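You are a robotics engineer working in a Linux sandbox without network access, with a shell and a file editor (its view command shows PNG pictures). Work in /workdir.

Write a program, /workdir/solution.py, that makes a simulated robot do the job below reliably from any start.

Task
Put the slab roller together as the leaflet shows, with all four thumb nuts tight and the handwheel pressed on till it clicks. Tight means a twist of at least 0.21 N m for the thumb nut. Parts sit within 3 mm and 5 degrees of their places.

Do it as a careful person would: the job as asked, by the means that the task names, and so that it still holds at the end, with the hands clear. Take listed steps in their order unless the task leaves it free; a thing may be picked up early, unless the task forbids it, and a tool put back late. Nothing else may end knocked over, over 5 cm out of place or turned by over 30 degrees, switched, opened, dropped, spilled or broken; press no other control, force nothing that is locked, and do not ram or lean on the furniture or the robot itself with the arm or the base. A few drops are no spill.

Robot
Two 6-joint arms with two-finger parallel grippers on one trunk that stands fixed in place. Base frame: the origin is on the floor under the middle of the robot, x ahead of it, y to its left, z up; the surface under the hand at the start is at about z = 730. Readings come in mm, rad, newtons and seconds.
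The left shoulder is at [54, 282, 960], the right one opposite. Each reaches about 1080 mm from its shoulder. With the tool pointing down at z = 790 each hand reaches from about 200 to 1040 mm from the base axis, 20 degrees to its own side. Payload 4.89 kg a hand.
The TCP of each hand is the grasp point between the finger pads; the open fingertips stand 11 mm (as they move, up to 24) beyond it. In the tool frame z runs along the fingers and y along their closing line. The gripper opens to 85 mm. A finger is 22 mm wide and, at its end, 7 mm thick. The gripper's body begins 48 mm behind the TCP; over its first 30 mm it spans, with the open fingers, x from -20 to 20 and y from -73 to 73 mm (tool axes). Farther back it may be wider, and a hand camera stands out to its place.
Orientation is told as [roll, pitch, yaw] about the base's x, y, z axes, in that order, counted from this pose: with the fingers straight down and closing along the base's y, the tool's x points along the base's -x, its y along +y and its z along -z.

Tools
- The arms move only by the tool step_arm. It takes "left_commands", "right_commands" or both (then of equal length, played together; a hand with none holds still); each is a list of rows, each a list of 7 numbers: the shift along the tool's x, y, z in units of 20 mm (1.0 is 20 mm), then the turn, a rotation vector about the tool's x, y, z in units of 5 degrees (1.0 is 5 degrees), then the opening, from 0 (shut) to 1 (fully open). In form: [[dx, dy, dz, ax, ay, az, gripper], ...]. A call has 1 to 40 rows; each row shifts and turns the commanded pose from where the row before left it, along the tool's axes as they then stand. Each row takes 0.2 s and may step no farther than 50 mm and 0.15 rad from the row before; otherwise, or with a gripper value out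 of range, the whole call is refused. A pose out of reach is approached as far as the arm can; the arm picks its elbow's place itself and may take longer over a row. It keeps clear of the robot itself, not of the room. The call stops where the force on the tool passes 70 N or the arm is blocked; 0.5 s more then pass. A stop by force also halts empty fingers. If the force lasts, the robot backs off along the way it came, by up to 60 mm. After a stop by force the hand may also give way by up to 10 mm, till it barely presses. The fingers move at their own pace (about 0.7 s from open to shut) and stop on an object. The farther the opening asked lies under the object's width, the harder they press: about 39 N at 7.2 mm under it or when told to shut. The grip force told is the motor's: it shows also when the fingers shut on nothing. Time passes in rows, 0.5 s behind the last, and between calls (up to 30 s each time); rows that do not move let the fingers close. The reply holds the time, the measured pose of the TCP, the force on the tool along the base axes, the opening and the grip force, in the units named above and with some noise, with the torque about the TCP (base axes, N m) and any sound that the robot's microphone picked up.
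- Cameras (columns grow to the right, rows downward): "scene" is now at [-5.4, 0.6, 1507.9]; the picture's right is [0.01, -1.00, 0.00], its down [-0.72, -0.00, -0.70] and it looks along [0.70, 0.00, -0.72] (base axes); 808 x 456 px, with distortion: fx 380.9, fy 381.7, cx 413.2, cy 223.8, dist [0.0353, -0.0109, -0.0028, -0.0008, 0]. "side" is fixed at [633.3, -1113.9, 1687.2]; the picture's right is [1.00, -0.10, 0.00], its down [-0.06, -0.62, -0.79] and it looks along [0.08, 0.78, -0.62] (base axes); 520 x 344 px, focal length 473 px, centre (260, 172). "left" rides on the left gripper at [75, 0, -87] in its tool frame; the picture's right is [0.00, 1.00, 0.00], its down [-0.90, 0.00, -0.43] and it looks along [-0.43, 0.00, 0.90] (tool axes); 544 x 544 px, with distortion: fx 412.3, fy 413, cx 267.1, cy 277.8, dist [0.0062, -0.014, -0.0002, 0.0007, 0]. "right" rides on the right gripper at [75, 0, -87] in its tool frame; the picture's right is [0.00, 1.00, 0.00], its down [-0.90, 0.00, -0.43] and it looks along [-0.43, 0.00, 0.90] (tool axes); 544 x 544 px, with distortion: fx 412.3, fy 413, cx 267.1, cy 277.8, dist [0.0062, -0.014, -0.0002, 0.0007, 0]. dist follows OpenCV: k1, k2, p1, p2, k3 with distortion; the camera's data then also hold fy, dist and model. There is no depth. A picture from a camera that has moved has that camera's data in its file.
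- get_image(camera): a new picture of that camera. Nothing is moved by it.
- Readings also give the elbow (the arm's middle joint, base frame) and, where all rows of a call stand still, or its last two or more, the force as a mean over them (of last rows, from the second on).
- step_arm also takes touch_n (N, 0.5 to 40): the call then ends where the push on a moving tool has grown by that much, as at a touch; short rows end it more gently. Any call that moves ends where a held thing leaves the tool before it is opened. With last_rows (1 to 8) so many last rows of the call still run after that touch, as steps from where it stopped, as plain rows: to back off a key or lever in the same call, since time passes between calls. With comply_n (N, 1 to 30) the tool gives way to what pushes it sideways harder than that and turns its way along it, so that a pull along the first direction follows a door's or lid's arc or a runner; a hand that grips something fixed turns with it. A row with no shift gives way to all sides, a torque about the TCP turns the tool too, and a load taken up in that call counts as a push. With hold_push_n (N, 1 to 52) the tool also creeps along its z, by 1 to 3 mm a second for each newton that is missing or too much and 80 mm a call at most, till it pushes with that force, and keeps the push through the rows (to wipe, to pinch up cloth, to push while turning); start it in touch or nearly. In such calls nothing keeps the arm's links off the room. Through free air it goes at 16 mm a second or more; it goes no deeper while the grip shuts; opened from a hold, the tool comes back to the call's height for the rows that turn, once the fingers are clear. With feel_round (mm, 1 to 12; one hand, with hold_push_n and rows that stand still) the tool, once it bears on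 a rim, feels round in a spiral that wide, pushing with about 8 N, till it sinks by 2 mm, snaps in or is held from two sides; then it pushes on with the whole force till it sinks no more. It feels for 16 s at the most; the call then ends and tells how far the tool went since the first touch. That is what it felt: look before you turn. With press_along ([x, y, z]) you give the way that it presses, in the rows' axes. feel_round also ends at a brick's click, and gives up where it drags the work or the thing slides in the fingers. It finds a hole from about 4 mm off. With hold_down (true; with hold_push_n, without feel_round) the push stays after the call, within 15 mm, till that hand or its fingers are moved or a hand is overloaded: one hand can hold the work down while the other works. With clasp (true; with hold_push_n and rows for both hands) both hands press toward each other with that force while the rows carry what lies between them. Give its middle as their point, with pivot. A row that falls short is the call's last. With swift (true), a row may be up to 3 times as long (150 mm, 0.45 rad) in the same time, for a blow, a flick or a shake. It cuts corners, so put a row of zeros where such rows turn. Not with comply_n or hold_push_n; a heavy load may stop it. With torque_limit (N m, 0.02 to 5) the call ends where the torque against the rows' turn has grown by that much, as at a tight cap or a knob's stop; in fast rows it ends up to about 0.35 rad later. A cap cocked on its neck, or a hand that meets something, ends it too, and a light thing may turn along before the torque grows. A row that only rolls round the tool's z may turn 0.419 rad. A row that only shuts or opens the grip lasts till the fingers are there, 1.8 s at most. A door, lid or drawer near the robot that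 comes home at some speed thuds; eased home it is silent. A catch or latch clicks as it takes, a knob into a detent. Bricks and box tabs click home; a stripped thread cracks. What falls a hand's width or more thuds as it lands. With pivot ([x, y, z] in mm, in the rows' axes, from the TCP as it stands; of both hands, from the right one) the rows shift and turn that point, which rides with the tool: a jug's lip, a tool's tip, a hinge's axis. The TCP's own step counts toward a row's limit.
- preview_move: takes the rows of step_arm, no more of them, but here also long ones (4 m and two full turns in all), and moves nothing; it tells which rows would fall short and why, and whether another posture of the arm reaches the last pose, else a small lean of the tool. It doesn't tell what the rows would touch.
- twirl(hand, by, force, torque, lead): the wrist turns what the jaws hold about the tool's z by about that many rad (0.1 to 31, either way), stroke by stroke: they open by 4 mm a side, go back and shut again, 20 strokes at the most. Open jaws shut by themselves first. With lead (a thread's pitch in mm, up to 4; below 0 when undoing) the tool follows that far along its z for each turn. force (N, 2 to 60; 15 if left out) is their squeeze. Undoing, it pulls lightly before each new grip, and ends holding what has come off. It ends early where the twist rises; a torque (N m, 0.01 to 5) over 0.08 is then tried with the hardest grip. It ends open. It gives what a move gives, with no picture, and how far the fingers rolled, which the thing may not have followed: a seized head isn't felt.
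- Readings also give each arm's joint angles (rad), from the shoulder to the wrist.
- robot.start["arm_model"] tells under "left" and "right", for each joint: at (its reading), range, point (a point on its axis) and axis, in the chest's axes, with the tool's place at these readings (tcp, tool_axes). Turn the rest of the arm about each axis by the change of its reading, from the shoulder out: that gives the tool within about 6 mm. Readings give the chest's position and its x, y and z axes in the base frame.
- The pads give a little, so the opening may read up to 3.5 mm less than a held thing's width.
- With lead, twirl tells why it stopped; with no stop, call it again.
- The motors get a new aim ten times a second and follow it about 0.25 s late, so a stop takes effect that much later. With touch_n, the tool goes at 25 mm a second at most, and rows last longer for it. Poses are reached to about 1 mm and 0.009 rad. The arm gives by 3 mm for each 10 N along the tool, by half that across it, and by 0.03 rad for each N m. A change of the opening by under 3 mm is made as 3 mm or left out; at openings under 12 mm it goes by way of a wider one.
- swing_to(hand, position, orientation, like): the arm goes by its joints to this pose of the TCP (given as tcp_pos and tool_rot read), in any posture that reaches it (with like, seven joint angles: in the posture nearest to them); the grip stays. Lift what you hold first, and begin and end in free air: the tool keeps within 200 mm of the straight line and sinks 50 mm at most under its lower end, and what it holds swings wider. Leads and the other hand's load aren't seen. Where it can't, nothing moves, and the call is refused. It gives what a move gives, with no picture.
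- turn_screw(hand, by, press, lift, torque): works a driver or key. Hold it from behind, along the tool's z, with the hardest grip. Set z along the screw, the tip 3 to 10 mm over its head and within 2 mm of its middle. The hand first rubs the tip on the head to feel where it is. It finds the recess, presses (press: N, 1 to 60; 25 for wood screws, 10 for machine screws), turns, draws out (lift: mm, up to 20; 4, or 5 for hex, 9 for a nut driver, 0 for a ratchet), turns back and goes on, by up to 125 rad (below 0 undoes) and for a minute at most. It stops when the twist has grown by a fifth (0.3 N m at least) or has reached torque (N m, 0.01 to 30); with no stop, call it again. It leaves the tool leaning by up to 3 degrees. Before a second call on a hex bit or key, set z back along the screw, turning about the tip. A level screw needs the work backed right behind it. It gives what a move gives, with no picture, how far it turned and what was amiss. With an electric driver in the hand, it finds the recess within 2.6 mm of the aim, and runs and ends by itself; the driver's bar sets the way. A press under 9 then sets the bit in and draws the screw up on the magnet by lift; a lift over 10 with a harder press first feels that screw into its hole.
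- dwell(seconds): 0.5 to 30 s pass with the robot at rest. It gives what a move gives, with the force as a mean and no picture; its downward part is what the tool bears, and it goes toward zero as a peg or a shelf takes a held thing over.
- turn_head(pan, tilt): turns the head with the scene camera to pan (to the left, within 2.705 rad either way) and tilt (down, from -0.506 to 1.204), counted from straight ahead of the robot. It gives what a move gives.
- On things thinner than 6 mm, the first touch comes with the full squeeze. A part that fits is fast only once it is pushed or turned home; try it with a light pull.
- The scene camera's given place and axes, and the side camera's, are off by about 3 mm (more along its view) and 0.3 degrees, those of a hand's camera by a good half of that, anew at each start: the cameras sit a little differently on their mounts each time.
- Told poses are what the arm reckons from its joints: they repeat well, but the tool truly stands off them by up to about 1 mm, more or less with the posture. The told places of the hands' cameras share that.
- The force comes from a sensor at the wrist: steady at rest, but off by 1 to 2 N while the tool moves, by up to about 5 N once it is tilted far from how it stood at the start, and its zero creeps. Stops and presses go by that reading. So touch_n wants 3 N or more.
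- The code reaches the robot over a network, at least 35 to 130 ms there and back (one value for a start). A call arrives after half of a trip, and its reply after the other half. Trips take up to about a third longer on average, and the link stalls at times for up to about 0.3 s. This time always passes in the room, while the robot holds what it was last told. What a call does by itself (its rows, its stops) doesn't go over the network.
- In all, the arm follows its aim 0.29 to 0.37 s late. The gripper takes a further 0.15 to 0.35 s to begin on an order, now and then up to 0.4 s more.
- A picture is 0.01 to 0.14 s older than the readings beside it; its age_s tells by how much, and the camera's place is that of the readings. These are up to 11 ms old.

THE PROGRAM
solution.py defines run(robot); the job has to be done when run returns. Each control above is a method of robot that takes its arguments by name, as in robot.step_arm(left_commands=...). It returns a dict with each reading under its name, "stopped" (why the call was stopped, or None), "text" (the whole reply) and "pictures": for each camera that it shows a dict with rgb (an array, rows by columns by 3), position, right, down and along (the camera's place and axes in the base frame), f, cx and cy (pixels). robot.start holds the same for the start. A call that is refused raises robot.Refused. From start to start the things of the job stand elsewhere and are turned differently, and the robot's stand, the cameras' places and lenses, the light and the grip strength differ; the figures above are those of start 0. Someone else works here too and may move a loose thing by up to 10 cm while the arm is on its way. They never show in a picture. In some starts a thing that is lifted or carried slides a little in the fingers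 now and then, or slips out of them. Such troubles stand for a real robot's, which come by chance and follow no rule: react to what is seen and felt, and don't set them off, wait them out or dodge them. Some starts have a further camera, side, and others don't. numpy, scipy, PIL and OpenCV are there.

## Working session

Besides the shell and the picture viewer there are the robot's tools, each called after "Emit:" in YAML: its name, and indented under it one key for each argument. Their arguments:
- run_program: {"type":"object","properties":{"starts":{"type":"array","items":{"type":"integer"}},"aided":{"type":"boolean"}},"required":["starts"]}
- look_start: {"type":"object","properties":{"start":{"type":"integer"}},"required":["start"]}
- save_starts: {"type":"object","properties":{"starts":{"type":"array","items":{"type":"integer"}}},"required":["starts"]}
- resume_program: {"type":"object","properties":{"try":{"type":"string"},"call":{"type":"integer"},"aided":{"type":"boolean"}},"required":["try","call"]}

Start 0 reads:
t: 0.0
left_tcp_pos: [652.2, 259.7, 1059.3]
left_tool_rot: [0.0, 0.0, 0.0]
left_wrist_force: [0.0, 0.0, 0.0]
left_torque: [0.0, 0.0, 0.0]
left_opening: 85.1
left_gripper_force: 0.0
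left_joint angles: [0.044, 0.269, 0.0, 1.478, 1.747, 1.571, 0.044]
left_elbow: [171.9, 407.9, 1370.0]
right_tcp_pos: [535.8, -163.3, 1034.7]
right_tool_rot: [-0.001, 0.0, 0.0]
right_wrist_force: [0.0, 0.0, 0.0]
right_torque: [0.0, 0.0, 0.0]
right_opening: 85.1
right_gripper_force: 0.0
right_joint angles: [0.244, 0.11, 0.0, 1.733, 1.843, 1.573, 0.244]
right_elbow: [103.1, -402.1, 1382.2]
chest position: [0.0, -0.2, 960.0]
chest axes: [[1.0, 0.0, 0.0], [0.0, 1.0, 0.0], [0.0, 0.0, 1.0]]
head pan, tilt: [0.007, 0.799]
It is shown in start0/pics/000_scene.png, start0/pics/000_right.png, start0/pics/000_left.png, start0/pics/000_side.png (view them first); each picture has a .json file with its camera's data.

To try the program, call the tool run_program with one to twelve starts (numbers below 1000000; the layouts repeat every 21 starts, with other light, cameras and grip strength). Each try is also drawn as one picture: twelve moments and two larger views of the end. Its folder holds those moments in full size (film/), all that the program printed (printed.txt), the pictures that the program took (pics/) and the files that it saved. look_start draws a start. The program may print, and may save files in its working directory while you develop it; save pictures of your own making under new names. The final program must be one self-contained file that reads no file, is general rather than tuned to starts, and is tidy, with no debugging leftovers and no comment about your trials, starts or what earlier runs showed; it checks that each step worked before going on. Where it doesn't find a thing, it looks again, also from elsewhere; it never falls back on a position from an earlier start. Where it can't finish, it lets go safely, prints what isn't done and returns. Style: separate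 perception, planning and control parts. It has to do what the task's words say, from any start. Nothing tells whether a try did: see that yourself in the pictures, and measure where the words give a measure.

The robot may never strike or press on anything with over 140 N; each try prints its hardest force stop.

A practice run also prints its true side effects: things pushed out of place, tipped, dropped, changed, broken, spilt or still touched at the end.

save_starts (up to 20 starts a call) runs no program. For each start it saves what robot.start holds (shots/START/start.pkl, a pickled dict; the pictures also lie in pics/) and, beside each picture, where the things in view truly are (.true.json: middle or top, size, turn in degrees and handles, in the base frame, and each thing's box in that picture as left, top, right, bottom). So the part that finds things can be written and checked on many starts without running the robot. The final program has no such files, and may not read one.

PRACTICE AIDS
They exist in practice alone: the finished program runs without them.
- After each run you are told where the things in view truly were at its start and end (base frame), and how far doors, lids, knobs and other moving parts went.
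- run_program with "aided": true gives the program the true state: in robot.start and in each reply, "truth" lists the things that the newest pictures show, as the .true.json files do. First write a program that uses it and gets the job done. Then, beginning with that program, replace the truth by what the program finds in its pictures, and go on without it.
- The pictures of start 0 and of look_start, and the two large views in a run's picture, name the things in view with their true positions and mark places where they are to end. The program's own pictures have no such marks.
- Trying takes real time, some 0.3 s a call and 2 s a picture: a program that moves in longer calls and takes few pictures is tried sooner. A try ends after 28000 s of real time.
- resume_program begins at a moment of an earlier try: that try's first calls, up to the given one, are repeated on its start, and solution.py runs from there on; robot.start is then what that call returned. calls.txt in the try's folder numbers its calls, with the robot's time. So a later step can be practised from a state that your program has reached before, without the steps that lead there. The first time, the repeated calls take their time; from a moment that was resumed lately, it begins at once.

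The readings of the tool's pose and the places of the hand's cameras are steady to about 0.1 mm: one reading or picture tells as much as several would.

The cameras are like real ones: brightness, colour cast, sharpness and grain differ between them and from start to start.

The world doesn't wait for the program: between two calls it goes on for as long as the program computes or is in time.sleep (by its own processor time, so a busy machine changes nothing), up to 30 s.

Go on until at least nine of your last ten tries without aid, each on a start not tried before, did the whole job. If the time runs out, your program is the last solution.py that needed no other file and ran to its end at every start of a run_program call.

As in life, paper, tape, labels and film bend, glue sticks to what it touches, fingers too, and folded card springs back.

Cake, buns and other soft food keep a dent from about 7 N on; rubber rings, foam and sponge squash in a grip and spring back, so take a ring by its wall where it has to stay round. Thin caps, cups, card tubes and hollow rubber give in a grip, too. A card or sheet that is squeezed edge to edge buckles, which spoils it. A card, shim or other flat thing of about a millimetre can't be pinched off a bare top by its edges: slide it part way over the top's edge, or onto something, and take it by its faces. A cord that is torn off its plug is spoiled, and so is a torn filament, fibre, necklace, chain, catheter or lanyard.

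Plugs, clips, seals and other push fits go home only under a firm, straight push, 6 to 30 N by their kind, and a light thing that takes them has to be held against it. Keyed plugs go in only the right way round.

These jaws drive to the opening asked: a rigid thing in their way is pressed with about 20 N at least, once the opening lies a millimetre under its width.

```bash
cd /workdir; ls -laR . | head -60; cat start0/pics/*.json; nproc; free -g; python3 -c "import cv2, numpy, scipy; print(cv2.__version__, numpy.__version__, scipy.__version__)"
```

```text
.:
total 16
drwxr-xr-x  4 agent agent 4096 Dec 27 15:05 .
drwxr-xr-x 22 root  root  4096 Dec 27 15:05 ..
drwxr-xr-x  2 agent agent 4096 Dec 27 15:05 pics
drwxr-xr-x  3 agent agent 4096 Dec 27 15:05 start0

./pics:
total 8
drwxr-xr-x 2 agent agent 4096 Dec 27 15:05 .
drwxr-xr-x 4 agent agent 4096 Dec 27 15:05 ..

./start0:
total 12
drwxr-xr-x 3 agent agent 4096 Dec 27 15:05 .
drwxr-xr-x 4 agent agent 4096 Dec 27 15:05 ..
drwxr-xr-x 2 agent agent 4096 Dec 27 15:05 pics

./start0/pics:
total 1456
drwxr-xr-x 2 agent agent   4096 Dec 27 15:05 .
drwxr-xr-x 3 agent agent   4096 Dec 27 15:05 ..
-rw-r--r-- 1 agent agent    271 Jan  1  1970 000_left.json
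-rw-r--r-- 1 agent agent 363065 Jan  1  1970 000_left.png
-rw-r--r-- 1 agent agent    269 Jan  1  1970 000_right.json
-rw-r--r-- 1 agent agent 363663 Jan  1  1970 000_right.png
-rw-r--r-- 1 agent agent    270 Jan  1  1970 000_scene.json
-rw-r--r-- 1 agent agent 473640 Jan  1  1970 000_scene.png
-rw-r--r-- 1 agent agent    198 Jan  1  1970 000_side.json
-rw-r--r-- 1 agent agent 258435 Jan  1  1970 000_side.png
{"position": [576.3, 258.9, 1146.4], "right": [0.0004, 1.0, 0.0005], "down": [0.9025, -0.0006, 0.4309], "along": [0.4309, 0.0004, -0.9025], "f": 412.3, "cx": 267.1, "cy": 277.8, "fy": 413.0, "dist": [0.0062, -0.014, -0.0002, 0.0007, 0], "model": "radial", "age_s": 0.029}{"position": [461.3, -163.1, 1122.1], "right": [0.0004, 1.0, -0.0009], "down": [0.9026, 0.0, 0.4304], "along": [0.4304, -0.001, -0.9026], "f": 412.3, "cx": 267.1, "cy": 277.8, "fy": 413.0, "dist": [0.0062, -0.014, -0.0002, 0.0007, 0], "model": "radial", "age_s": 0.022}{"position": [-5.4, 0.6, 1507.9], "right": [0.0065, -1.0, 0.0], "down": [-0.7171, -0.0047, -0.6969], "along": [0.6969, 0.0045, -0.7171], "f": 380.9, "cx": 413.2, "cy": 223.8, "fy": 381.7, "dist": [0.0353, -0.0109, -0.0028, -0.0008, 0], "model": "radial", "age_s": 0.039}{"position": [633.3, -1113.9, 1687.2], "right": [0.9954, -0.0956, 0.0], "down": [-0.0592, -0.6161, -0.7855], "along": [0.0751, 0.7819, -0.6189], "f": 472.6, "cx": 260.0, "cy": 172.0, "age_s": 0.097}2
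               total        used        free      shared  buff/cache   available
Mem:               3           0           3           0           0           3
Swap:              0           0           0
4.12.0 2.3.5 1.16.1
```

View /workdir/start0/pics/000_scene.png

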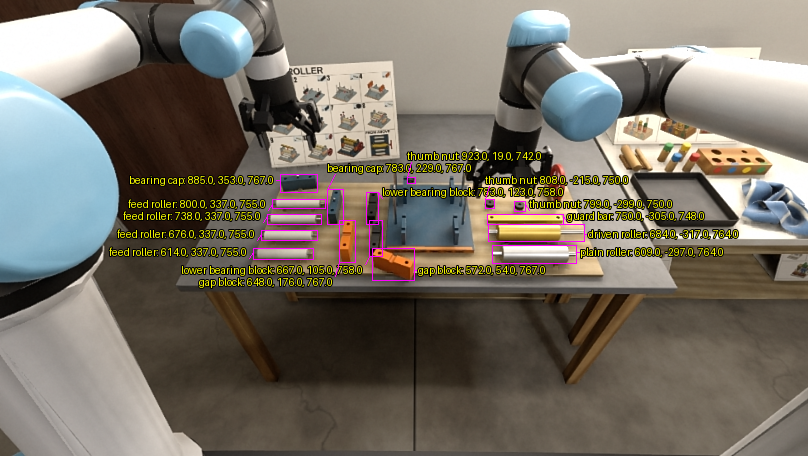

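View /workdir/start0/pics/000_right.png

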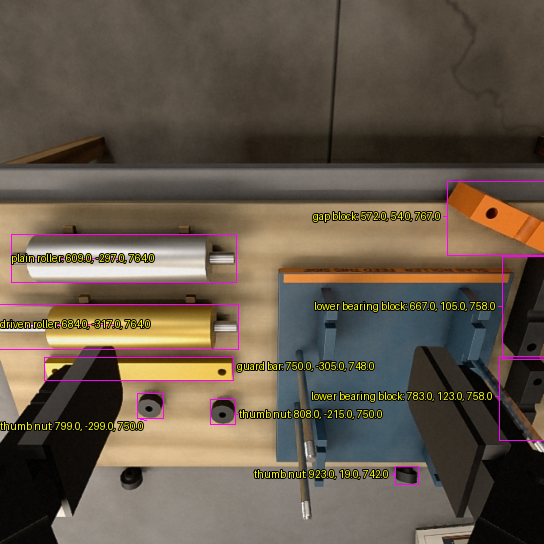

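View /workdir/start0/pics/000_left.png

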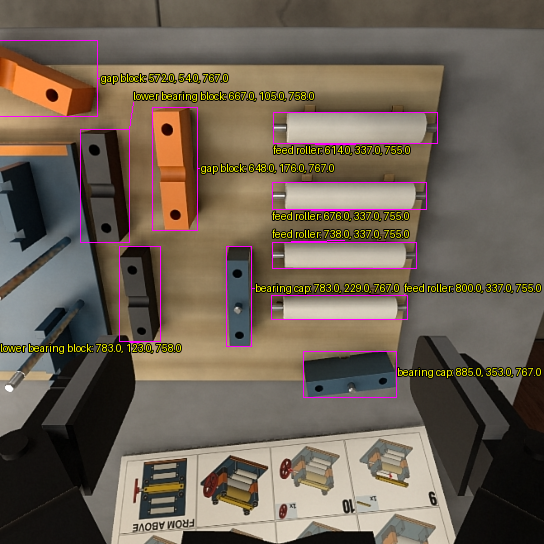

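View /workdir/start0/pics/000_side.png

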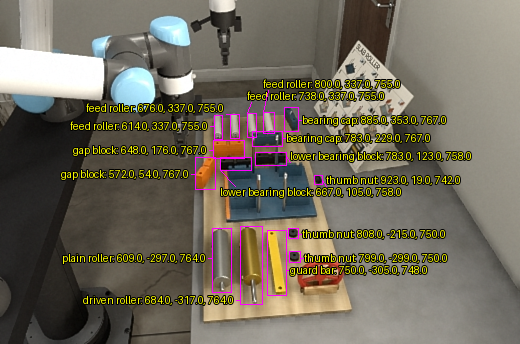

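Emit:
save_starts:
  starts: [0,1,2,3,4,5,6,7,8,9,10,11,12,13,14,15,16,17,18,19]

```text
shots/0: start.pkl, pics/000_scene.true.json, pics/000_right.true.json, pics/000_left.true.json, pics/000_side.true.json
shots/1: start.pkl, pics/000_scene.true.json, pics/000_right.true.json, pics/000_left.true.json, pics/000_side.true.json
shots/2: start.pkl, pics/000_scene.true.json, pics/000_right.true.json, pics/000_left.true.json, pics/000_side.true.json
shots/3: start.pkl, pics/000_scene.true.json, pics/000_right.true.json, pics/000_left.true.json, pics/000_side.true.json
shots/4: start.pkl, pics/000_scene.true.json, pics/000_right.true.json, pics/000_left.true.json, pics/000_side.true.json
shots/5: start.pkl, pics/000_scene.true.json, pics/000_right.true.json, pics/000_left.true.json, pics/000_side.true.json
shots/6: start.pkl, pics/000_scene.true.json, pics/000_right.true.json, pics/000_left.true.json, pics/000_side.true.json
shots/7: start.pkl, pics/000_scene.true.json, pics/000_right.true.json, pics/000_left.true.json, pics/000_side.true.json
shots/8: start.pkl, pics/000_scene.true.json, pics/000_right.true.json, pics/000_left.true.json, pics/000_side.true.json
shots/9: start.pkl, pics/000_scene.true.json, pics/000_right.true.json, pics/000_left.true.json, pics/000_side.true.json
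shots/10: start.pkl, pics/000_scene.true.json, pics/000_right.true.json, pics/000_left.true.json, pics/000_side.true.json
shots/11: start.pkl, pics/000_scene.true.json, pics/000_right.true.json, pics/000_left.true.json, pics/000_side.true.json
shots/12: start.pkl, pics/000_scene.true.json, pics/000_right.true.json, pics/000_left.true.json, pics/000_side.true.json
shots/13: start.pkl, pics/000_scene.true.json, pics/000_right.true.json, pics/000_left.true.json, pics/000_side.true.json
shots/14: start.pkl, pics/000_scene.true.json, pics/000_right.true.json, pics/000_left.true.json, pics/000_side.true.json
shots/15: start.pkl, pics/000_scene.true.json, pics/000_right.true.json, pics/000_left.true.json, pics/000_side.true.json
shots/16: start.pkl, pics/000_scene.true.json, pics/000_right.true.json, pics/000_left.true.json, pics/000_side.true.json
shots/17: start.pkl, pics/000_scene.true.json, pics/000_right.true.json, pics/000_left.true.json, pics/000_side.true.json
shots/18: start.pkl, pics/000_scene.true.json, pics/000_right.true.json, pics/000_left.true.json, pics/000_side.true.json
shots/19: start.pkl, pics/000_scene.true.json, pics/000_right.true.json, pics/000_left.true.json, pics/000_side.true.json
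```

```bash
cd /workdir; ls -R shots | head -40; cat shots/0/pics/*.true.json shots/0/*.true.json 2>/dev/null
```

```text
shots:
0
1
10
11
12
13
14
15
16
17
18
19
2
3
4
5
6
7
8
9

shots/0:
pics
start.pkl

shots/0/pics:
000_left.json
000_left.png
000_left.true.json
000_right.json
000_right.png
000_right.true.json
000_scene.json
000_scene.png
000_scene.true.json
000_side.json
000_side.png
000_side.true.json

{"time_s": 0.0, "things": [{"name": "lower bearing block", "centre": [667.0, 105.0, 758.0], "size": [22.0, 100.0, 32.0], "yaw": 89.0, "tilt": 0, "foot_top_z": [742.0, 774.0], "box": [80, 129, 129, 242]}, {"name": "lower bearing block", "centre": [783.0, 123.0, 758.0], "size": [22.0, 100.0, 32.0], "yaw": -90.0, "tilt": 0, "foot_top_z": [742.0, 774.0], "box": [119, 246, 160, 341]}, {"name": "gap block", "centre": [648.0, 176.0, 767.0], "size": [22.0, 100.0, 51.0], "yaw": -90.0, "tilt": 0, "foot_top_z": [742.0, 793.0], "box": [152, 107, 197, 230]}, {"name": "gap block", "centre": [572.0, 54.0, 767.0], "size": [22.0, 100.0, 51.0], "yaw": 157.0, "tilt": 0, "foot_top_z": [742.0, 793.0], "box": [-13, 40, 97, 116]}, {"name": "bearing cap", "centre": [885.0, 353.0, 767.0], "size": [22.0, 100.0, 51.0], "yaw": 9.0, "tilt": 0, "foot_top_z": [742.0, 793.0], "box": [303, 351, 396, 397]}, {"name": "bearing cap", "centre": [783.0, 229.0, 767.0], "size": [22.0, 100.0, 51.0], "yaw": -90.0, "tilt": 0, "foot_top_z": [742.0, 793.0], "box": [226, 246, 251, 346]}, {"name": "plain roller", "centre": [609.0, -297.0, 764.0], "size": [45.0, 45.0, 208.0], "yaw": 180.0, "tilt": 90, "foot_top_z": [741.0, 788.0]}, {"name": "driven roller", "centre": [684.0, -317.0, 764.0], "size": [45.0, 45.0, 249.0], "yaw": 180.0, "tilt": 90, "foot_top_z": [741.0, 788.0]}, {"name": "feed roller", "centre": [614.0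, 337.0, 755.0], "size": [26.0, 26.0, 148.0], "yaw": 180.0, "tilt": 90, "foot_top_z": [741.0, 769.0], "box": [273, 112, 437, 143]}, {"name": "feed roller", "centre": [676.0, 337.0, 755.0], "size": [26.0, 26.0, 148.0], "yaw": 180.0, "tilt": 90, "foot_top_z": [741.0, 769.0], "box": [272, 182, 426, 209]}, {"name": "feed roller", "centre": [738.0, 337.0, 755.0], "size": [26.0, 26.0, 148.0], "yaw": 180.0, "tilt": 90, "foot_top_z": [741.0, 769.0], "box": [272, 242, 416, 268]}, {"name": "feed roller", "centre": [800.0, 337.0, 755.0], "size": [26.0, 26.0, 148.0], "yaw": 180.0, "tilt": 90, "foot_top_z": [741.0, 769.0], "box": [271, 295, 407, 319]}, {"name": "guard bar", "centre": [750.0, -305.0, 748.0], "size": [206.0, 24.0, 12.0], "yaw": -90.0, "tilt": 0, "foot_top_z": [742.0, 754.0]}, {"name": "thumb nut", "centre": [808.0, -215.0, 750.0], "size": [28.0, 28.0, 16.0], "yaw": 90.0, "tilt": 0, "foot_top_z": [742.0, 758.0]}, {"name": "thumb nut", "centre": [799.0, -299.0, 750.0], "size": [28.0, 28.0, 16.0], "yaw": 57.0, "tilt": 0, "foot_top_z": [742.0, 758.0]}, {"name": "thumb nut", "centre": [923.0, 19.0, 742.0], "size": [28.0, 28.0, 16.0], "yaw": 70.0, "tilt": 57, "foot_top_z": [723.0, 762.0]}]}{"time_s": 0.0, "things": [{"name": "lower bearing block", "centre": [667.0, 105.0, 758.0], "size": [22.0, 100.0, 32.0], "yaw": 89.0, "tilt": 0, "foot_top_z": [742.0, 774.0], "box": [502, 256, 548, 359]}, {"name": "lower bearing block", "centre": [783.0, 123.0, 758.0], "size": [22.0, 100.0, 32.0], "yaw": -90.0, "tilt": 0, "foot_top_z": [742.0, 774.0], "box": [499, 356, 548, 440]}, {"name": "gap block", "centre": [648.0, 176.0, 767.0], "size": [22.0, 100.0, 51.0], "yaw": -90.0, "tilt": 0, "foot_top_z": [742.0, 793.0]}, {"name": "gap block", "centre": [572.0, 54.0, 767.0], "size": [22.0, 100.0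, 51.0], "yaw": 157.0, "tilt": 0, "foot_top_z": [742.0, 793.0], "box": [447, 181, 548, 255]}, {"name": "bearing cap", "centre": [885.0, 353.0, 767.0], "size": [22.0, 100.0, 51.0], "yaw": 9.0, "tilt": 0, "foot_top_z": [742.0, 793.0]}, {"name": "bearing cap", "centre": [783.0, 229.0, 767.0], "size": [22.0, 100.0, 51.0], "yaw": -90.0, "tilt": 0, "foot_top_z": [742.0, 793.0]}, {"name": "plain roller", "centre": [609.0, -297.0, 764.0], "size": [45.0, 45.0, 208.0], "yaw": 180.0, "tilt": 90, "foot_top_z": [741.0, 788.0], "box": [11, 234, 236, 282]}, {"name": "driven roller", "centre": [684.0, -317.0, 764.0], "size": [45.0, 45.0, 249.0], "yaw": 180.0, "tilt": 90, "foot_top_z": [741.0, 788.0], "box": [-10, 304, 238, 349]}, {"name": "feed roller", "centre": [614.0, 337.0, 755.0], "size": [26.0, 26.0, 148.0], "yaw": 180.0, "tilt": 90, "foot_top_z": [741.0, 769.0]}, {"name": "feed roller", "centre": [676.0, 337.0, 755.0], "size": [26.0, 26.0, 148.0], "yaw": 180.0, "tilt": 90, "foot_top_z": [741.0, 769.0]}, {"name": "feed roller", "centre": [738.0, 337.0, 755.0], "size": [26.0, 26.0, 148.0], "yaw": 180.0, "tilt": 90, "foot_top_z": [741.0, 769.0]}, {"name": "feed roller", "centre": [800.0, 337.0, 755.0], "size": [26.0, 26.0, 148.0], "yaw": 180.0, "tilt": 90, "foot_top_z": [741.0, 769.0]}, {"name": "guard bar", "centre": [750.0, -305.0, 748.0], "size": [206.0, 24.0, 12.0], "yaw": -90.0, "tilt": 0, "foot_top_z": [742.0, 754.0], "box": [44, 357, 233, 380]}, {"name": "thumb nut", "centre": [808.0, -215.0, 750.0], "size": [28.0, 28.0, 16.0], "yaw": 90.0, "tilt": 0, "foot_top_z": [742.0, 758.0], "box": [210, 399, 235, 424]}, {"name": "thumb nut", "centre": [799.0, -299.0, 750.0], "size": [28.0, 28.0, 16.0], "yaw": 57.0, "tilt": 0, "foot_top_z": [742.0, 758.0], "box": [137, 393, 163, 418]},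 {"name": "thumb nut", "centre": [923.0, 19.0, 742.0], "size": [28.0, 28.0, 16.0], "yaw": 70.0, "tilt": 57, "foot_top_z": [723.0, 762.0], "box": [395, 466, 418, 484]}]}{"time_s": 0.0, "things": [{"name": "lower bearing block", "centre": [667.0, 105.0, 758.0], "size": [22.0, 100.0, 32.0], "yaw": 89.0, "tilt": 0, "foot_top_z": [742.0, 774.0], "box": [369, 220, 382, 256]}, {"name": "lower bearing block", "centre": [783.0, 123.0, 758.0], "size": [22.0, 100.0, 32.0], "yaw": -90.0, "tilt": 0, "foot_top_z": [742.0, 774.0], "box": [366, 192, 378, 224]}, {"name": "gap block", "centre": [648.0, 176.0, 767.0], "size": [22.0, 100.0, 51.0], "yaw": -90.0, "tilt": 0, "foot_top_z": [742.0, 793.0], "box": [339, 220, 355, 262]}, {"name": "gap block", "centre": [572.0, 54.0, 767.0], "size": [22.0, 100.0, 51.0], "yaw": 157.0, "tilt": 0, "foot_top_z": [742.0, 793.0], "box": [372, 248, 414, 280]}, {"name": "bearing cap", "centre": [885.0, 353.0, 767.0], "size": [22.0, 100.0, 51.0], "yaw": 9.0, "tilt": 0, "foot_top_z": [742.0, 793.0], "box": [280, 174, 317, 192]}, {"name": "bearing cap", "centre": [783.0, 229.0, 767.0], "size": [22.0, 100.0, 51.0], "yaw": -90.0, "tilt": 0, "foot_top_z": [742.0, 793.0], "box": [327, 189, 343, 224]}, {"name": "plain roller", "centre": [609.0, -297.0, 764.0], "size": [45.0, 45.0, 208.0], "yaw": 180.0, "tilt": 90, "foot_top_z": [741.0, 788.0], "box": [492, 245, 576, 263]}, {"name": "driven roller", "centre": [684.0, -317.0, 764.0], "size": [45.0, 45.0, 249.0], "yaw": 180.0, "tilt": 90, "foot_top_z": [741.0, 788.0], "box": [488, 224, 584, 241]}, {"name": "feed roller", "centre": [614.0, 337.0, 755.0], "size": [26.0, 26.0, 148.0], "yaw": 180.0, "tilt": 90, "foot_top_z": [741.0, 769.0], "box": [253, 248, 313, 259]}, {"name": "feed roller", "centre": [676.0, 337.0, 755.0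], "size": [26.0, 26.0, 148.0], "yaw": 180.0, "tilt": 90, "foot_top_z": [741.0, 769.0], "box": [261, 230, 317, 240]}, {"name": "feed roller", "centre": [738.0, 337.0, 755.0], "size": [26.0, 26.0, 148.0], "yaw": 180.0, "tilt": 90, "foot_top_z": [741.0, 769.0], "box": [267, 214, 321, 224]}, {"name": "feed roller", "centre": [800.0, 337.0, 755.0], "size": [26.0, 26.0, 148.0], "yaw": 180.0, "tilt": 90, "foot_top_z": [741.0, 769.0], "box": [272, 199, 325, 208]}, {"name": "guard bar", "centre": [750.0, -305.0, 748.0], "size": [206.0, 24.0, 12.0], "yaw": -90.0, "tilt": 0, "foot_top_z": [742.0, 754.0], "box": [487, 214, 563, 224]}, {"name": "thumb nut", "centre": [808.0, -215.0, 750.0], "size": [28.0, 28.0, 16.0], "yaw": 90.0, "tilt": 0, "foot_top_z": [742.0, 758.0], "box": [485, 199, 494, 208]}, {"name": "thumb nut", "centre": [799.0, -299.0, 750.0], "size": [28.0, 28.0, 16.0], "yaw": 57.0, "tilt": 0, "foot_top_z": [742.0, 758.0], "box": [514, 201, 525, 211]}, {"name": "thumb nut", "centre": [923.0, 19.0, 742.0], "size": [28.0, 28.0, 16.0], "yaw": 70.0, "tilt": 57, "foot_top_z": [723.0, 762.0], "box": [407, 177, 415, 183]}]}{"time_s": 0.0, "things": [{"name": "lower bearing block", "centre": [667.0, 105.0, 758.0], "size": [22.0, 100.0, 32.0], "yaw": 89.0, "tilt": 0, "foot_top_z": [742.0, 774.0], "box": [220, 157, 251, 170]}, {"name": "lower bearing block", "centre": [783.0, 123.0, 758.0], "size": [22.0, 100.0, 32.0], "yaw": -90.0, "tilt": 0, "foot_top_z": [742.0, 774.0], "box": [255, 152, 286, 165]}, {"name": "gap block", "centre": [648.0, 176.0, 767.0], "size": [22.0, 100.0, 51.0], "yaw": -90.0, "tilt": 0, "foot_top_z": [742.0, 793.0], "box": [213, 140, 244, 158]}, {"name": "gap block", "centre": [572.0, 54.0, 767.0], "size": [22.0, 100.0, 51.0], "yaw": 157.0, "tilt": 0, "foot_top_z":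 [742.0, 793.0], "box": [195, 157, 215, 189]}, {"name": "bearing cap", "centre": [885.0, 353.0, 767.0], "size": [22.0, 100.0, 51.0], "yaw": 9.0, "tilt": 0, "foot_top_z": [742.0, 793.0], "box": [284, 107, 298, 131]}, {"name": "bearing cap", "centre": [783.0, 229.0, 767.0], "size": [22.0, 100.0, 51.0], "yaw": -90.0, "tilt": 0, "foot_top_z": [742.0, 793.0], "box": [252, 131, 282, 146]}, {"name": "plain roller", "centre": [609.0, -297.0, 764.0], "size": [45.0, 45.0, 208.0], "yaw": 180.0, "tilt": 90, "foot_top_z": [741.0, 788.0], "box": [212, 228, 231, 292]}, {"name": "driven roller", "centre": [684.0, -317.0, 764.0], "size": [45.0, 45.0, 249.0], "yaw": 180.0, "tilt": 90, "foot_top_z": [741.0, 788.0], "box": [240, 226, 262, 304]}, {"name": "feed roller", "centre": [614.0, 337.0, 755.0], "size": [26.0, 26.0, 148.0], "yaw": 180.0, "tilt": 90, "foot_top_z": [741.0, 769.0], "box": [214, 115, 222, 139]}, {"name": "feed roller", "centre": [676.0, 337.0, 755.0], "size": [26.0, 26.0, 148.0], "yaw": 180.0, "tilt": 90, "foot_top_z": [741.0, 769.0], "box": [230, 114, 239, 138]}, {"name": "feed roller", "centre": [738.0, 337.0, 755.0], "size": [26.0, 26.0, 148.0], "yaw": 180.0, "tilt": 90, "foot_top_z": [741.0, 769.0], "box": [247, 113, 256, 137]}, {"name": "feed roller", "centre": [800.0, 337.0, 755.0], "size": [26.0, 26.0, 148.0], "yaw": 180.0, "tilt": 90, "foot_top_z": [741.0, 769.0], "box": [263, 112, 274, 133]}, {"name": "guard bar", "centre": [750.0, -305.0, 748.0], "size": [206.0, 24.0, 12.0], "yaw": -90.0, "tilt": 0, "foot_top_z": [742.0, 754.0], "box": [267, 230, 286, 295]}, {"name": "thumb nut", "centre": [808.0, -215.0, 750.0], "size": [28.0, 28.0, 16.0], "yaw": 90.0, "tilt": 0, "foot_top_z": [742.0, 758.0], "box": [288, 228, 298, 238]}, {"name": "thumb nut", "centre": [799.0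, -299.0, 750.0], "size": [28.0, 28.0, 16.0], "yaw": 57.0, "tilt": 0, "foot_top_z": [742.0, 758.0], "box": [289, 251, 300, 262]}, {"name": "thumb nut", "centre": [923.0, 19.0, 742.0], "size": [28.0, 28.0, 16.0], "yaw": 70.0, "tilt": 57, "foot_top_z": [723.0, 762.0], "box": [314, 175, 322, 184]}]}
```

```bash
cd /workdir; python3 -c "
import pickle, numpy as np
s=pickle.load(open('shots/0/start.pkl','rb'))
def show(d,ind=0):
    for k,v in d.items():
        if isinstance(v,dict): print(' '*ind,k); show(v,ind+2)
        elif isinstance(v,np.ndarray): print(' '*ind,k,v.shape)
        else: print(' '*ind,k,repr(v)[:1500])
show(s)
"
python3 -c "
from PIL import Image
W=Image.new('RGB',(4*400,5*260))
for i in range(20):
    im=Image.open(f'/workdir/shots/{i}/pics/000_scene.png').crop((204,50,604+60,50+299)).resize((400,260))
    W.paste(im,((i%4)*400,(i//4)*260))
W.save('/tmp/all.png')
"; which gcc g++ cc; pip list 2>/dev/null
```

```text
 stopped None
 text 't: 0.0\nleft_tcp_pos: [652.2, 259.7, 1059.3]\nleft_tool_rot: [0.0, 0.0, 0.0]\nleft_wrist_force: [0.0, 0.0, 0.0]\nleft_torque: [0.0, 0.0, 0.0]\nleft_opening: 85.1\nleft_gripper_force: 0.0\nleft_joint angles: [0.044, 0.269, 0.0, 1.478, 1.747, 1.571, 0.044]\nleft_elbow: [171.9, 407.9, 1370.0]\nright_tcp_pos: [535.8, -163.3, 1034.7]\nright_tool_rot: [-0.001, 0.0, 0.0]\nright_wrist_force: [0.0, 0.0, 0.0]\nright_torque: [0.0, 0.0, 0.0]\nright_opening: 85.1\nright_gripper_force: 0.0\nright_joint angles: [0.244, 0.11, 0.0, 1.733, 1.843, 1.573, 0.244]\nright_elbow: [103.1, -402.1, 1382.2]\nchest position: [0.0, -0.2, 960.0]\nchest axes: [[1.0, 0.0, 0.0], [0.0, 1.0, 0.0], [0.0, 0.0, 1.0]]\nhead pan, tilt: [0.007, 0.799]'
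 t 0.0
 left_tcp_pos [652.2, 259.7, 1059.3]
 left_tool_rot [0.0, 0.0, 0.0]
 left_wrist_force [0.0, 0.0, 0.0]
 left_torque [0.0, 0.0, 0.0]
 left_opening 85.1
 left_gripper_force 0.0
 left_joint angles [0.044, 0.269, 0.0, 1.478, 1.747, 1.571, 0.044]
 left_elbow [171.9, 407.9, 1370.0]
 right_tcp_pos [535.8, -163.3, 1034.7]
 right_tool_rot [-0.001, 0.0, 0.0]
 right_wrist_force [0.0, 0.0, 0.0]
 right_torque [0.0, 0.0, 0.0]
 right_opening 85.1
 right_gripper_force 0.0
 right_joint angles [0.244, 0.11, 0.0, 1.733, 1.843, 1.573, 0.244]
 right_elbow [103.1, -402.1, 1382.2]
 chest position [0.0, -0.2, 960.0]
 chest axes [[1.0, 0.0, 0.0], [0.0, 1.0, 0.0], [0.0, 0.0, 1.0]]
 head pan, tilt [0.007, 0.799]
 pictures
   scene
     position (3,)
     right (3,)
     down (3,)
     along (3,)
     f 380.9
     cx 413.2
     cy 223.8
     fy 381.7
     dist (5,)
     model 'radial'
     age_s 0.039
     rgb (456, 808, 3)
   right
     position (3,)
     right (3,)
     down (3,)
     along (3,)
     f 412.3
     cx 267.1
     cy 277.8
     fy 413.0
     dist (5,)
     model 'radial'
     age_s 0.022
     rgb (544, 544, 3)
   left
     position (3,)
     right (3,)
     down (3,)
     along (3,)
     f 412.3
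     cx 267.1
     cy 277.8
     fy 413.0
     dist (5,)
     model 'radial'
     age_s 0.029
     rgb (544, 544, 3)
   side
     position (3,)
     right (3,)
     down (3,)
     along (3,)
     f 472.6
     cx 260.0
     cy 172.0
     age_s 0.097
     rgb (344, 520, 3)
 arm_model
   left
     at [0.04433, 0.26808, 0.0, 1.47864, 1.74725, 1.5708, 0.04416]
     range [[-2.96706, 2.96706], [-1.65806, 1.95477], [0.0, 0.0], [0.03491, 2.86234], [-1.15192, 4.76475], [-2.96706, 2.96706], [-3.05433, 3.05433]]
     point [[60.0, 420.0, 0.0], [53.9, 282.1, 0.0], [53.9, 282.1, 0.0], [172.2, 408.0, 409.8], [557.7, 390.9, 341.2], [552.1, 264.1, 341.2], [652.1, 259.6, 241.3]]
     axis [[0.0, 0.0, -1.0], [0.0443, 0.999, 0.0], [0.0, 0.0, 0.0], [0.0443, 0.999, 0.0], [-0.0443, -0.999, 0.0], [0.999, -0.0443, 0.0005], [-0.0005, 0.0, 1.0]]
     slides [False, False, False, False, False, False, False]
     tcp [652.1, 259.6, 99.2]
     tool_axes [[-1.0, 0.0001, -0.0005], [0.0001, 1.0, 0.0], [0.0005, 0.0, -1.0]]
   right
     at [0.24452, 0.10978, 0.0, 1.73381, 1.84342, 1.57202, 0.24452]
     range [[-2.96706, 2.96706], [-1.65806, 1.95477], [0.0, 0.0], [0.03491, 2.86234], [-1.15192, 4.76475], [-2.96706, 2.96706], [-3.05433, 3.05433]]
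     point [[60.0, -420.0, 0.0], [26.6, -286.1, 0.0], [26.6, -286.1, 0.0], [103.5, -401.9, 422.4], [469.7, -310.5, 316.8], [439.0, -187.3, 316.8], [536.0, -163.2, 216.8]]
     axis [[0.0, 0.0, 1.0], [-0.2422, 0.9702, 0.0], [0.0, 0.0, 0.0], [-0.2422, 0.9702, 0.0], [0.2422, -0.9702, 0.0], [-0.9702, -0.2422, 0.0003], [0.0, -0.0012, -1.0]]
     slides [False, False, False, False, False, False, False]
     tcp [536.0, -163.4, 74.7]
     tool_axes [[-1.0, -0.0001, 0.0], [-0.0001, 1.0, -0.0012], [0.0, -0.0012, -1.0]]which: no gcc in (/usr/local/sbin:/usr/local/bin:/usr/sbin:/usr/bin:/sbin:/bin)
which: no g++ in (/usr/local/sbin:/usr/local/bin:/usr/sbin:/usr/bin:/sbin:/bin)
which: no cc in (/usr/local/sbin:/usr/local/bin:/usr/sbin:/usr/bin:/sbin:/bin)
```

View /tmp/all.png

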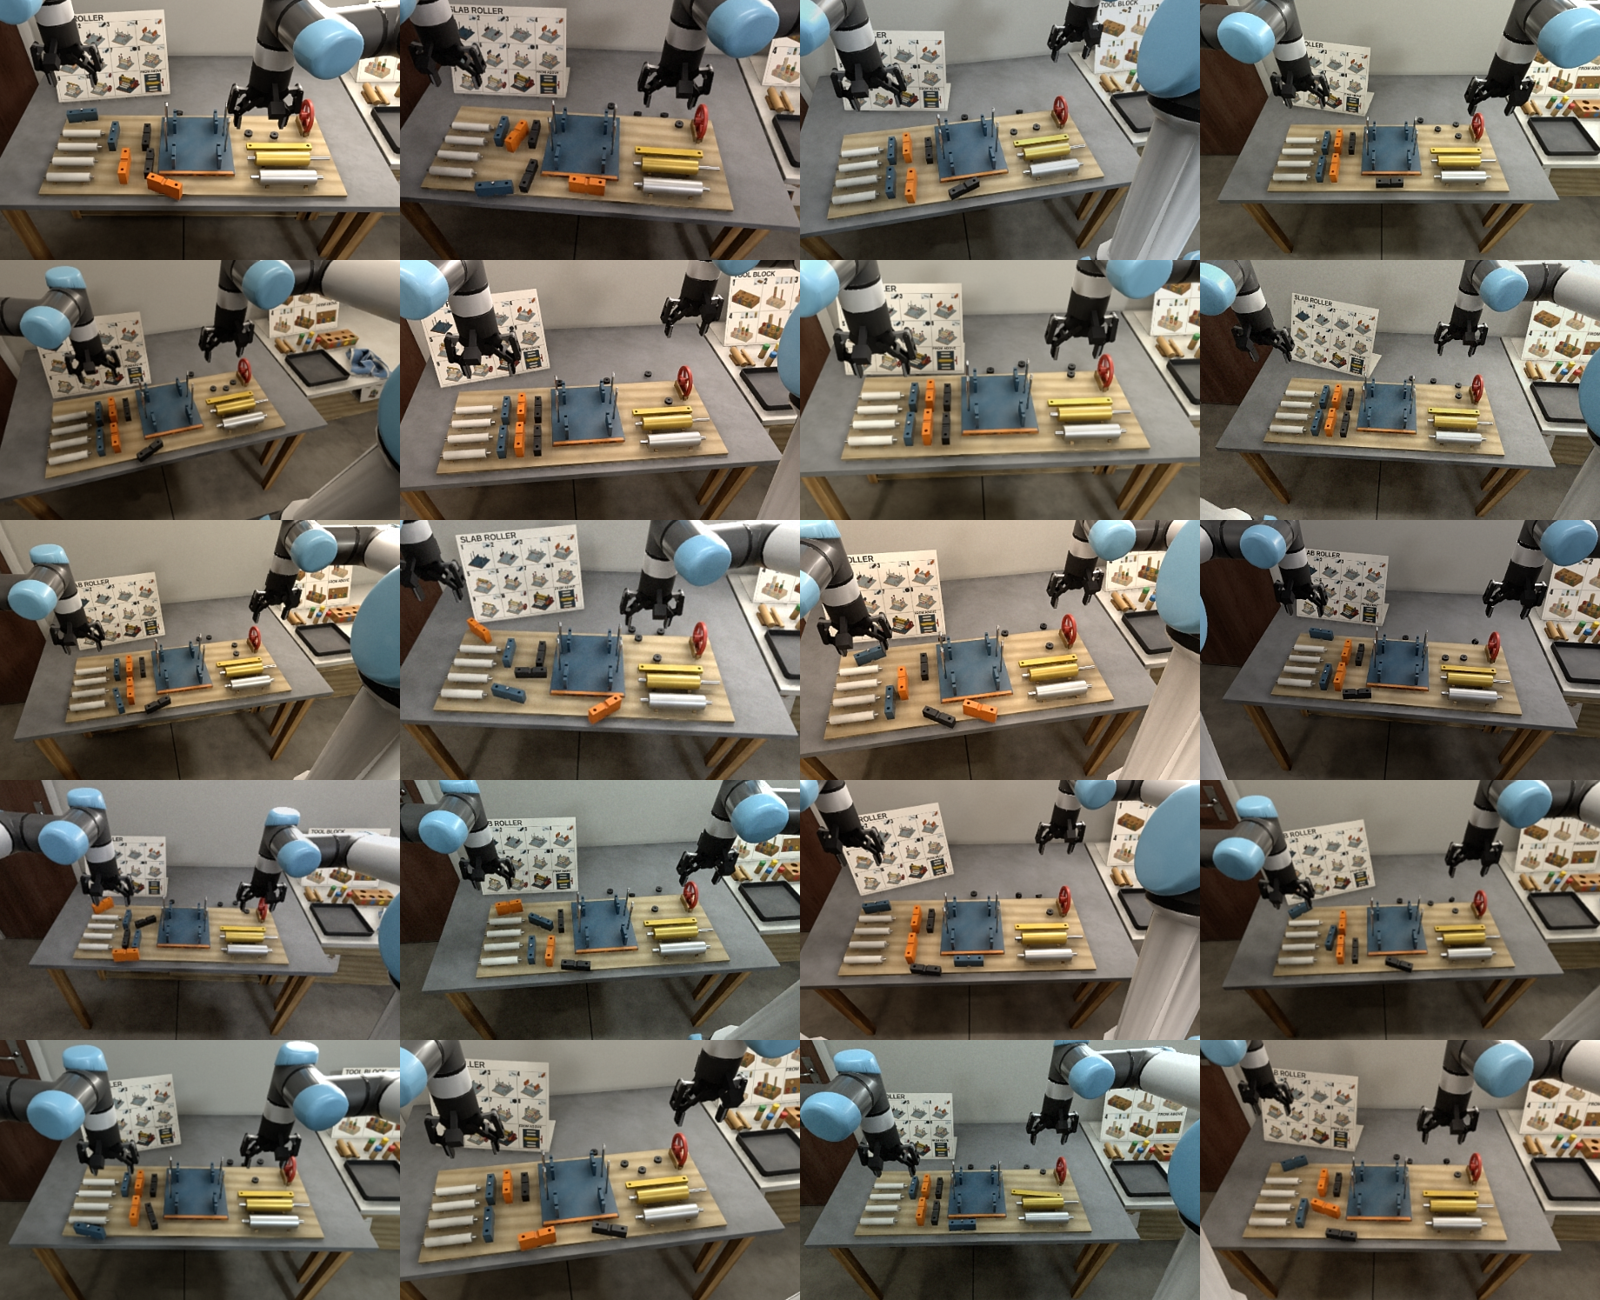

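```bash
cd /workdir; python3 -c "
import json,glob,pickle
for i in range(20):
    seen={}
    for f in sorted(glob.glob(f'shots/{i}/pics/*.true.json')):
        for t in json.load(open(f))['things']:
            seen[(t['name'],tuple(t['centre']))]=t
    s=pickle.load(open(f'shots/{i}/start.pkl','rb'))
    print('---',i,s['chest position'],s['left_tcp_pos'],s['right_tcp_pos'],list(s['pictures']), s['pictures']['left']['f'], s['pictures']['scene']['f'])
    out={}
    for (n,c),t in seen.items():
        out.setdefault(n,[]).append('(%d %d %d y%d t%d)'%(*c,t['yaw'],t['tilt']))
    for n in out: 
        if i<3 or n in ('thumb nut','guard bar','handwheel') or n not in ('lower bearing block','gap block','bearing cap','plain roller','driven roller','feed roller'): print('  ',n,' '.join(out[n]))
"
```

```text
--- 0 [0.0, -0.2, 960.0] [652.2, 259.7, 1059.3] [535.8, -163.3, 1034.7] ['scene', 'right', 'left', 'side'] 412.3 380.9
   lower bearing block (667 105 758 y89 t0) (783 123 758 y-90 t0)
   gap block (648 176 767 y-90 t0) (572 54 767 y157 t0)
   bearing cap (885 353 767 y9 t0) (783 229 767 y-90 t0)
   plain roller (609 -297 764 y180 t90)
   driven roller (684 -317 764 y180 t90)
   feed roller (614 337 755 y180 t90) (676 337 755 y180 t90) (738 337 755 y180 t90) (800 337 755 y180 t90)
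   guard bar (750 -305 748 y-90 t0)
   thumb nut (808 -215 750 y90 t0) (799 -299 750 y57 t0) (923 19 742 y70 t57)
--- 1 [0.1, -0.0, 959.9] [548.5, 338.8, 1056.0] [543.0, -138.2, 1036.9] ['scene', 'right', 'left', 'side'] 412.3 363.3
   lower bearing block (518 208 758 y82 t0) (683 223 758 y-90 t0)
   gap block (490 37 767 y176 t0) (661 273 767 y72 t0)
   bearing cap (464 294 767 y-170 t0) (683 329 767 y-90 t0)
   plain roller (509 -197 764 y180 t90)
   driven roller (584 -218 764 y180 t90)
   feed roller (514 437 755 y180 t90) (576 437 755 y180 t90) (638 437 755 y180 t90) (700 437 755 y180 t90)
   guard bar (650 -205 748 y-90 t0)
   thumb nut (860 -22 738 y121 t0) (773 -250 750 y50 t0) (824 -115 741 y134 t24)
--- 2 [0.0, 0.1, 959.9] [544.3, 133.4, 1075.8] [691.8, -404.5, 1056.8] ['scene', 'right', 'left', 'side'] 412.3 320.9
   lower bearing block (487 -47 758 y-159 t0) (666 54 758 y-90 t0)
   gap block (520 115 767 y85 t0) (683 126 767 y-90 t0)
   bearing cap (548 179 767 y-90 t0) (683 179 767 y-90 t0)
   plain roller (509 -347 764 y180 t90)
   driven roller (584 -367 764 y180 t90)
   feed roller (514 287 755 y180 t90) (576 287 755 y180 t90) (638 287 755 y180 t90) (700 287 755 y180 t90)
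   guard bar (650 -355 748 y-90 t0)
   thumb nut (708 -265 750 y90 t0) (825 -320 740 y-76 t25) (834 -95 738 y109 t0)
--- 3 [-0.1, 0.1, 959.9] [552.6, 215.5, 1063.6] [485.1, -280.7, 1093.9] ['scene', 'right', 'left', 'side'] 412.3 279.3
   guard bar (650 -305 748 y-90 t0)
   thumb nut (844 -181 738 y48 t0) (803 -335 750 y119 t0) (773 -249 750 y166 t0)
--- 4 [0.0, -0.1, 960.0] [616.0, 77.7, 993.6] [529.4, -287.2, 1072.1] ['scene', 'right', 'left', 'side'] 412.3 284.0
   guard bar (650 -405 748 y-90 t0)
   thumb nut (846 -291 738 y97 t0) (704 -409 750 y86 t0) (716 -354 750 y87 t0)
--- 5 [0.1, 0.1, 960.0] [541.4, 146.5, 1079.4] [685.8, -348.5, 1067.8] ['scene', 'right', 'left', 'side'] 412.3 348.2
   guard bar (700 -355 748 y-90 t0)
   thumb nut (884 -188 738 y-42 t0) (743 -390 750 y161 t0) (885 -5 738 y-98 t0)
--- 6 [0.1, -0.1, 960.2] [532.5, 175.0, 1071.6] [599.3, -241.6, 1053.9] ['scene', 'right', 'left', 'side'] 412.3 383.8
   guard bar (750 -355 748 y-90 t0)
   thumb nut (934 -77 738 y-11 t0) (941 -375 738 y119 t0) (966 -195 738 y161 t0)
--- 7 [0.0, 0.2, 960.0] [537.7, 347.0, 1067.7] [639.7, -191.4, 1043.3] ['scene', 'right', 'left', 'side'] 412.3 279.8
   guard bar (650 -255 748 y-90 t0)
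   thumb nut (839 -189 738 y-24 t0) (738 -287 750 y61 t0) (849 -91 738 y9 t0)
--- 8 [0.1, -0.1, 959.9] [643.3, 188.0, 999.6] [609.8, -403.3, 1069.8] ['scene', 'right', 'left', 'side'] 412.3 284.1
   guard bar (750 -405 748 y-90 t0)
   thumb nut (959 -320 738 y-87 t0) (865 -421 750 y67 t0) (955 -267 738 y86 t0)
--- 9 [0.1, -0.1, 960.0] [604.0, 385.9, 1040.7] [584.1, -132.0, 994.7] ['scene', 'right', 'left', 'side'] 412.3 349.0
   guard bar (650 -255 748 y-90 t0)
   thumb nut (785 -161 750 y-147 t0) (836 -248 738 y-178 t0) (843 -143 738 y133 t0)
--- 10 [-0.0, -0.0, 960.0] [529.9, 182.8, 1007.4] [648.0, -377.0, 992.5] ['scene', 'right', 'left', 'side'] 412.3 338.8
   guard bar (650 -355 748 y-90 t0)
   thumb nut (823 5 742 y74 t51) (717 -381 750 y75 t0) (810 -234 750 y-33 t0)
--- 11 [-0.1, -0.2, 959.9] [663.7, 305.5, 1033.2] [667.5, -278.5, 1063.2] ['scene', 'right', 'left', 'side'] 412.3 310.8
   guard bar (750 -255 748 y-90 t0)
   thumb nut (928 -6 738 y-50 t0) (924 -305 744 y53 t90) (805 -171 750 y146 t0)
--- 12 [0.1, 0.0, 960.1] [577.1, 230.9, 1060.3] [624.6, -228.7, 1011.8] ['scene', 'right', 'left', 'side'] 412.3 277.5
   guard bar (800 -255 748 y-90 t0)
   thumb nut (1005 81 738 y-125 t0) (923 -293 750 y127 t0) (993 -170 738 y55 t0)
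--- 13 [0.0, -0.0, 959.9] [630.4, 215.9, 989.5] [550.3, -382.9, 1031.7] ['scene', 'right', 'left', 'side'] 412.3 297.1
   guard bar (650 -405 748 y-90 t0)
   thumb nut (824 -290 741 y-36 t26) (855 -418 738 y139 t0) (860 -199 738 y-43 t0)
--- 14 [0.1, -0.1, 959.9] [577.7, 308.8, 1073.1] [713.2, -271.6, 1008.4] ['scene', 'right', 'left', 'side'] 412.3 289.5
   guard bar (600 -255 748 y-90 t0)
   thumb nut (799 5 738 y-27 t0) (774 -275 742 y-26 t49) (779 -188 743 y-90 t90)
--- 15 [0.1, 0.1, 960.1] [558.1, 244.1, 990.2] [585.8, -282.7, 1070.3] ['scene', 'right', 'left', 'side'] 412.3 279.8
   guard bar (650 -355 748 y-90 t0)
   thumb nut (802 -260 750 y132 t0) (829 -366 743 y-61 t90) (839 -124 738 y-85 t0)
--- 16 [-0.1, 0.1, 960.0] [525.7, 193.8, 1021.6] [565.1, -216.7, 1017.1] ['scene', 'right', 'left', 'side'] 412.3 313.4
   guard bar (700 -305 748 y-90 t0)
   thumb nut (896 -192 738 y71 t0) (773 -277 750 y-155 t0) (875 -252 740 y106 t24)
--- 17 [-0.0, 0.1, 960.1] [540.4, 149.9, 1045.3] [527.9, -350.4, 1087.1] ['scene', 'right', 'left', 'side'] 412.3 358.1
   guard bar (650 -355 748 y-90 t0)
   thumb nut (747 -269 750 y-21 t0) (750 -389 750 y-69 t0) (832 -177 738 y11 t0)
--- 18 [0.2, -0.0, 960.1] [508.9, 234.8, 1048.7] [640.3, -216.9, 1055.1] ['scene', 'right', 'left', 'side'] 412.3 283.4
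   guard bar (698 -236 748 y-98 t0)
   thumb nut (888 42 738 y-54 t0) (880 -224 738 y-52 t0) (880 -65 738 y24 t0)
--- 19 [-0.1, 0.1, 960.0] [700.1, 349.7, 1027.8] [537.4, -158.4, 1057.3] ['scene', 'right', 'left', 'side'] 412.3 293.9
   guard bar (600 -255 748 y-90 t0)
   thumb nut (783 -111 738 y-147 t0) (697 -298 750 y-110 t0) (809 -58 738 y-50 t0)
```

Emit:
look_start:
  start: 1

```text
t: 0.0
left_tcp_pos: [548.5, 338.8, 1056.0]
left_tool_rot: [0.0, 0.0, 0.0]
left_wrist_force: [0.0, 0.0, 0.0]
left_torque: [0.0, 0.0, 0.0]
left_opening: 85.2
left_gripper_force: 0.1
left_joint angles: [-0.11, -0.014, 0.0, 1.808, 1.794, 1.571, -0.11]
left_elbow: [55.1, 411.9, 1385.0]
right_tcp_pos: [543.0, -138.2, 1036.9]
right_tool_rot: [0.0, 0.0, 0.002]
right_wrist_force: [0.0, 0.0, 0.0]
right_torque: [0.0, 0.0, 0.0]
right_opening: 85.2
right_gripper_force: 0.1
right_joint angles: [0.286, 0.152, 0.0, 1.681, 1.833, 1.571, 0.286]
right_elbow: [118.9, -395.2, 1379.8]
chest position: [0.1, -0.0, 959.9]
chest axes: [[1.0, 0.0, 0.0], [0.0, 1.0, 0.0], [0.0, 0.0, 1.0]]
head pan, tilt: [0.086, 0.864]
pictures: runs/002_start1/pics/000_scene.png, runs/002_start1/pics/000_right.png, runs/002_start1/pics/000_left.png, runs/002_start1/pics/000_side.png
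```

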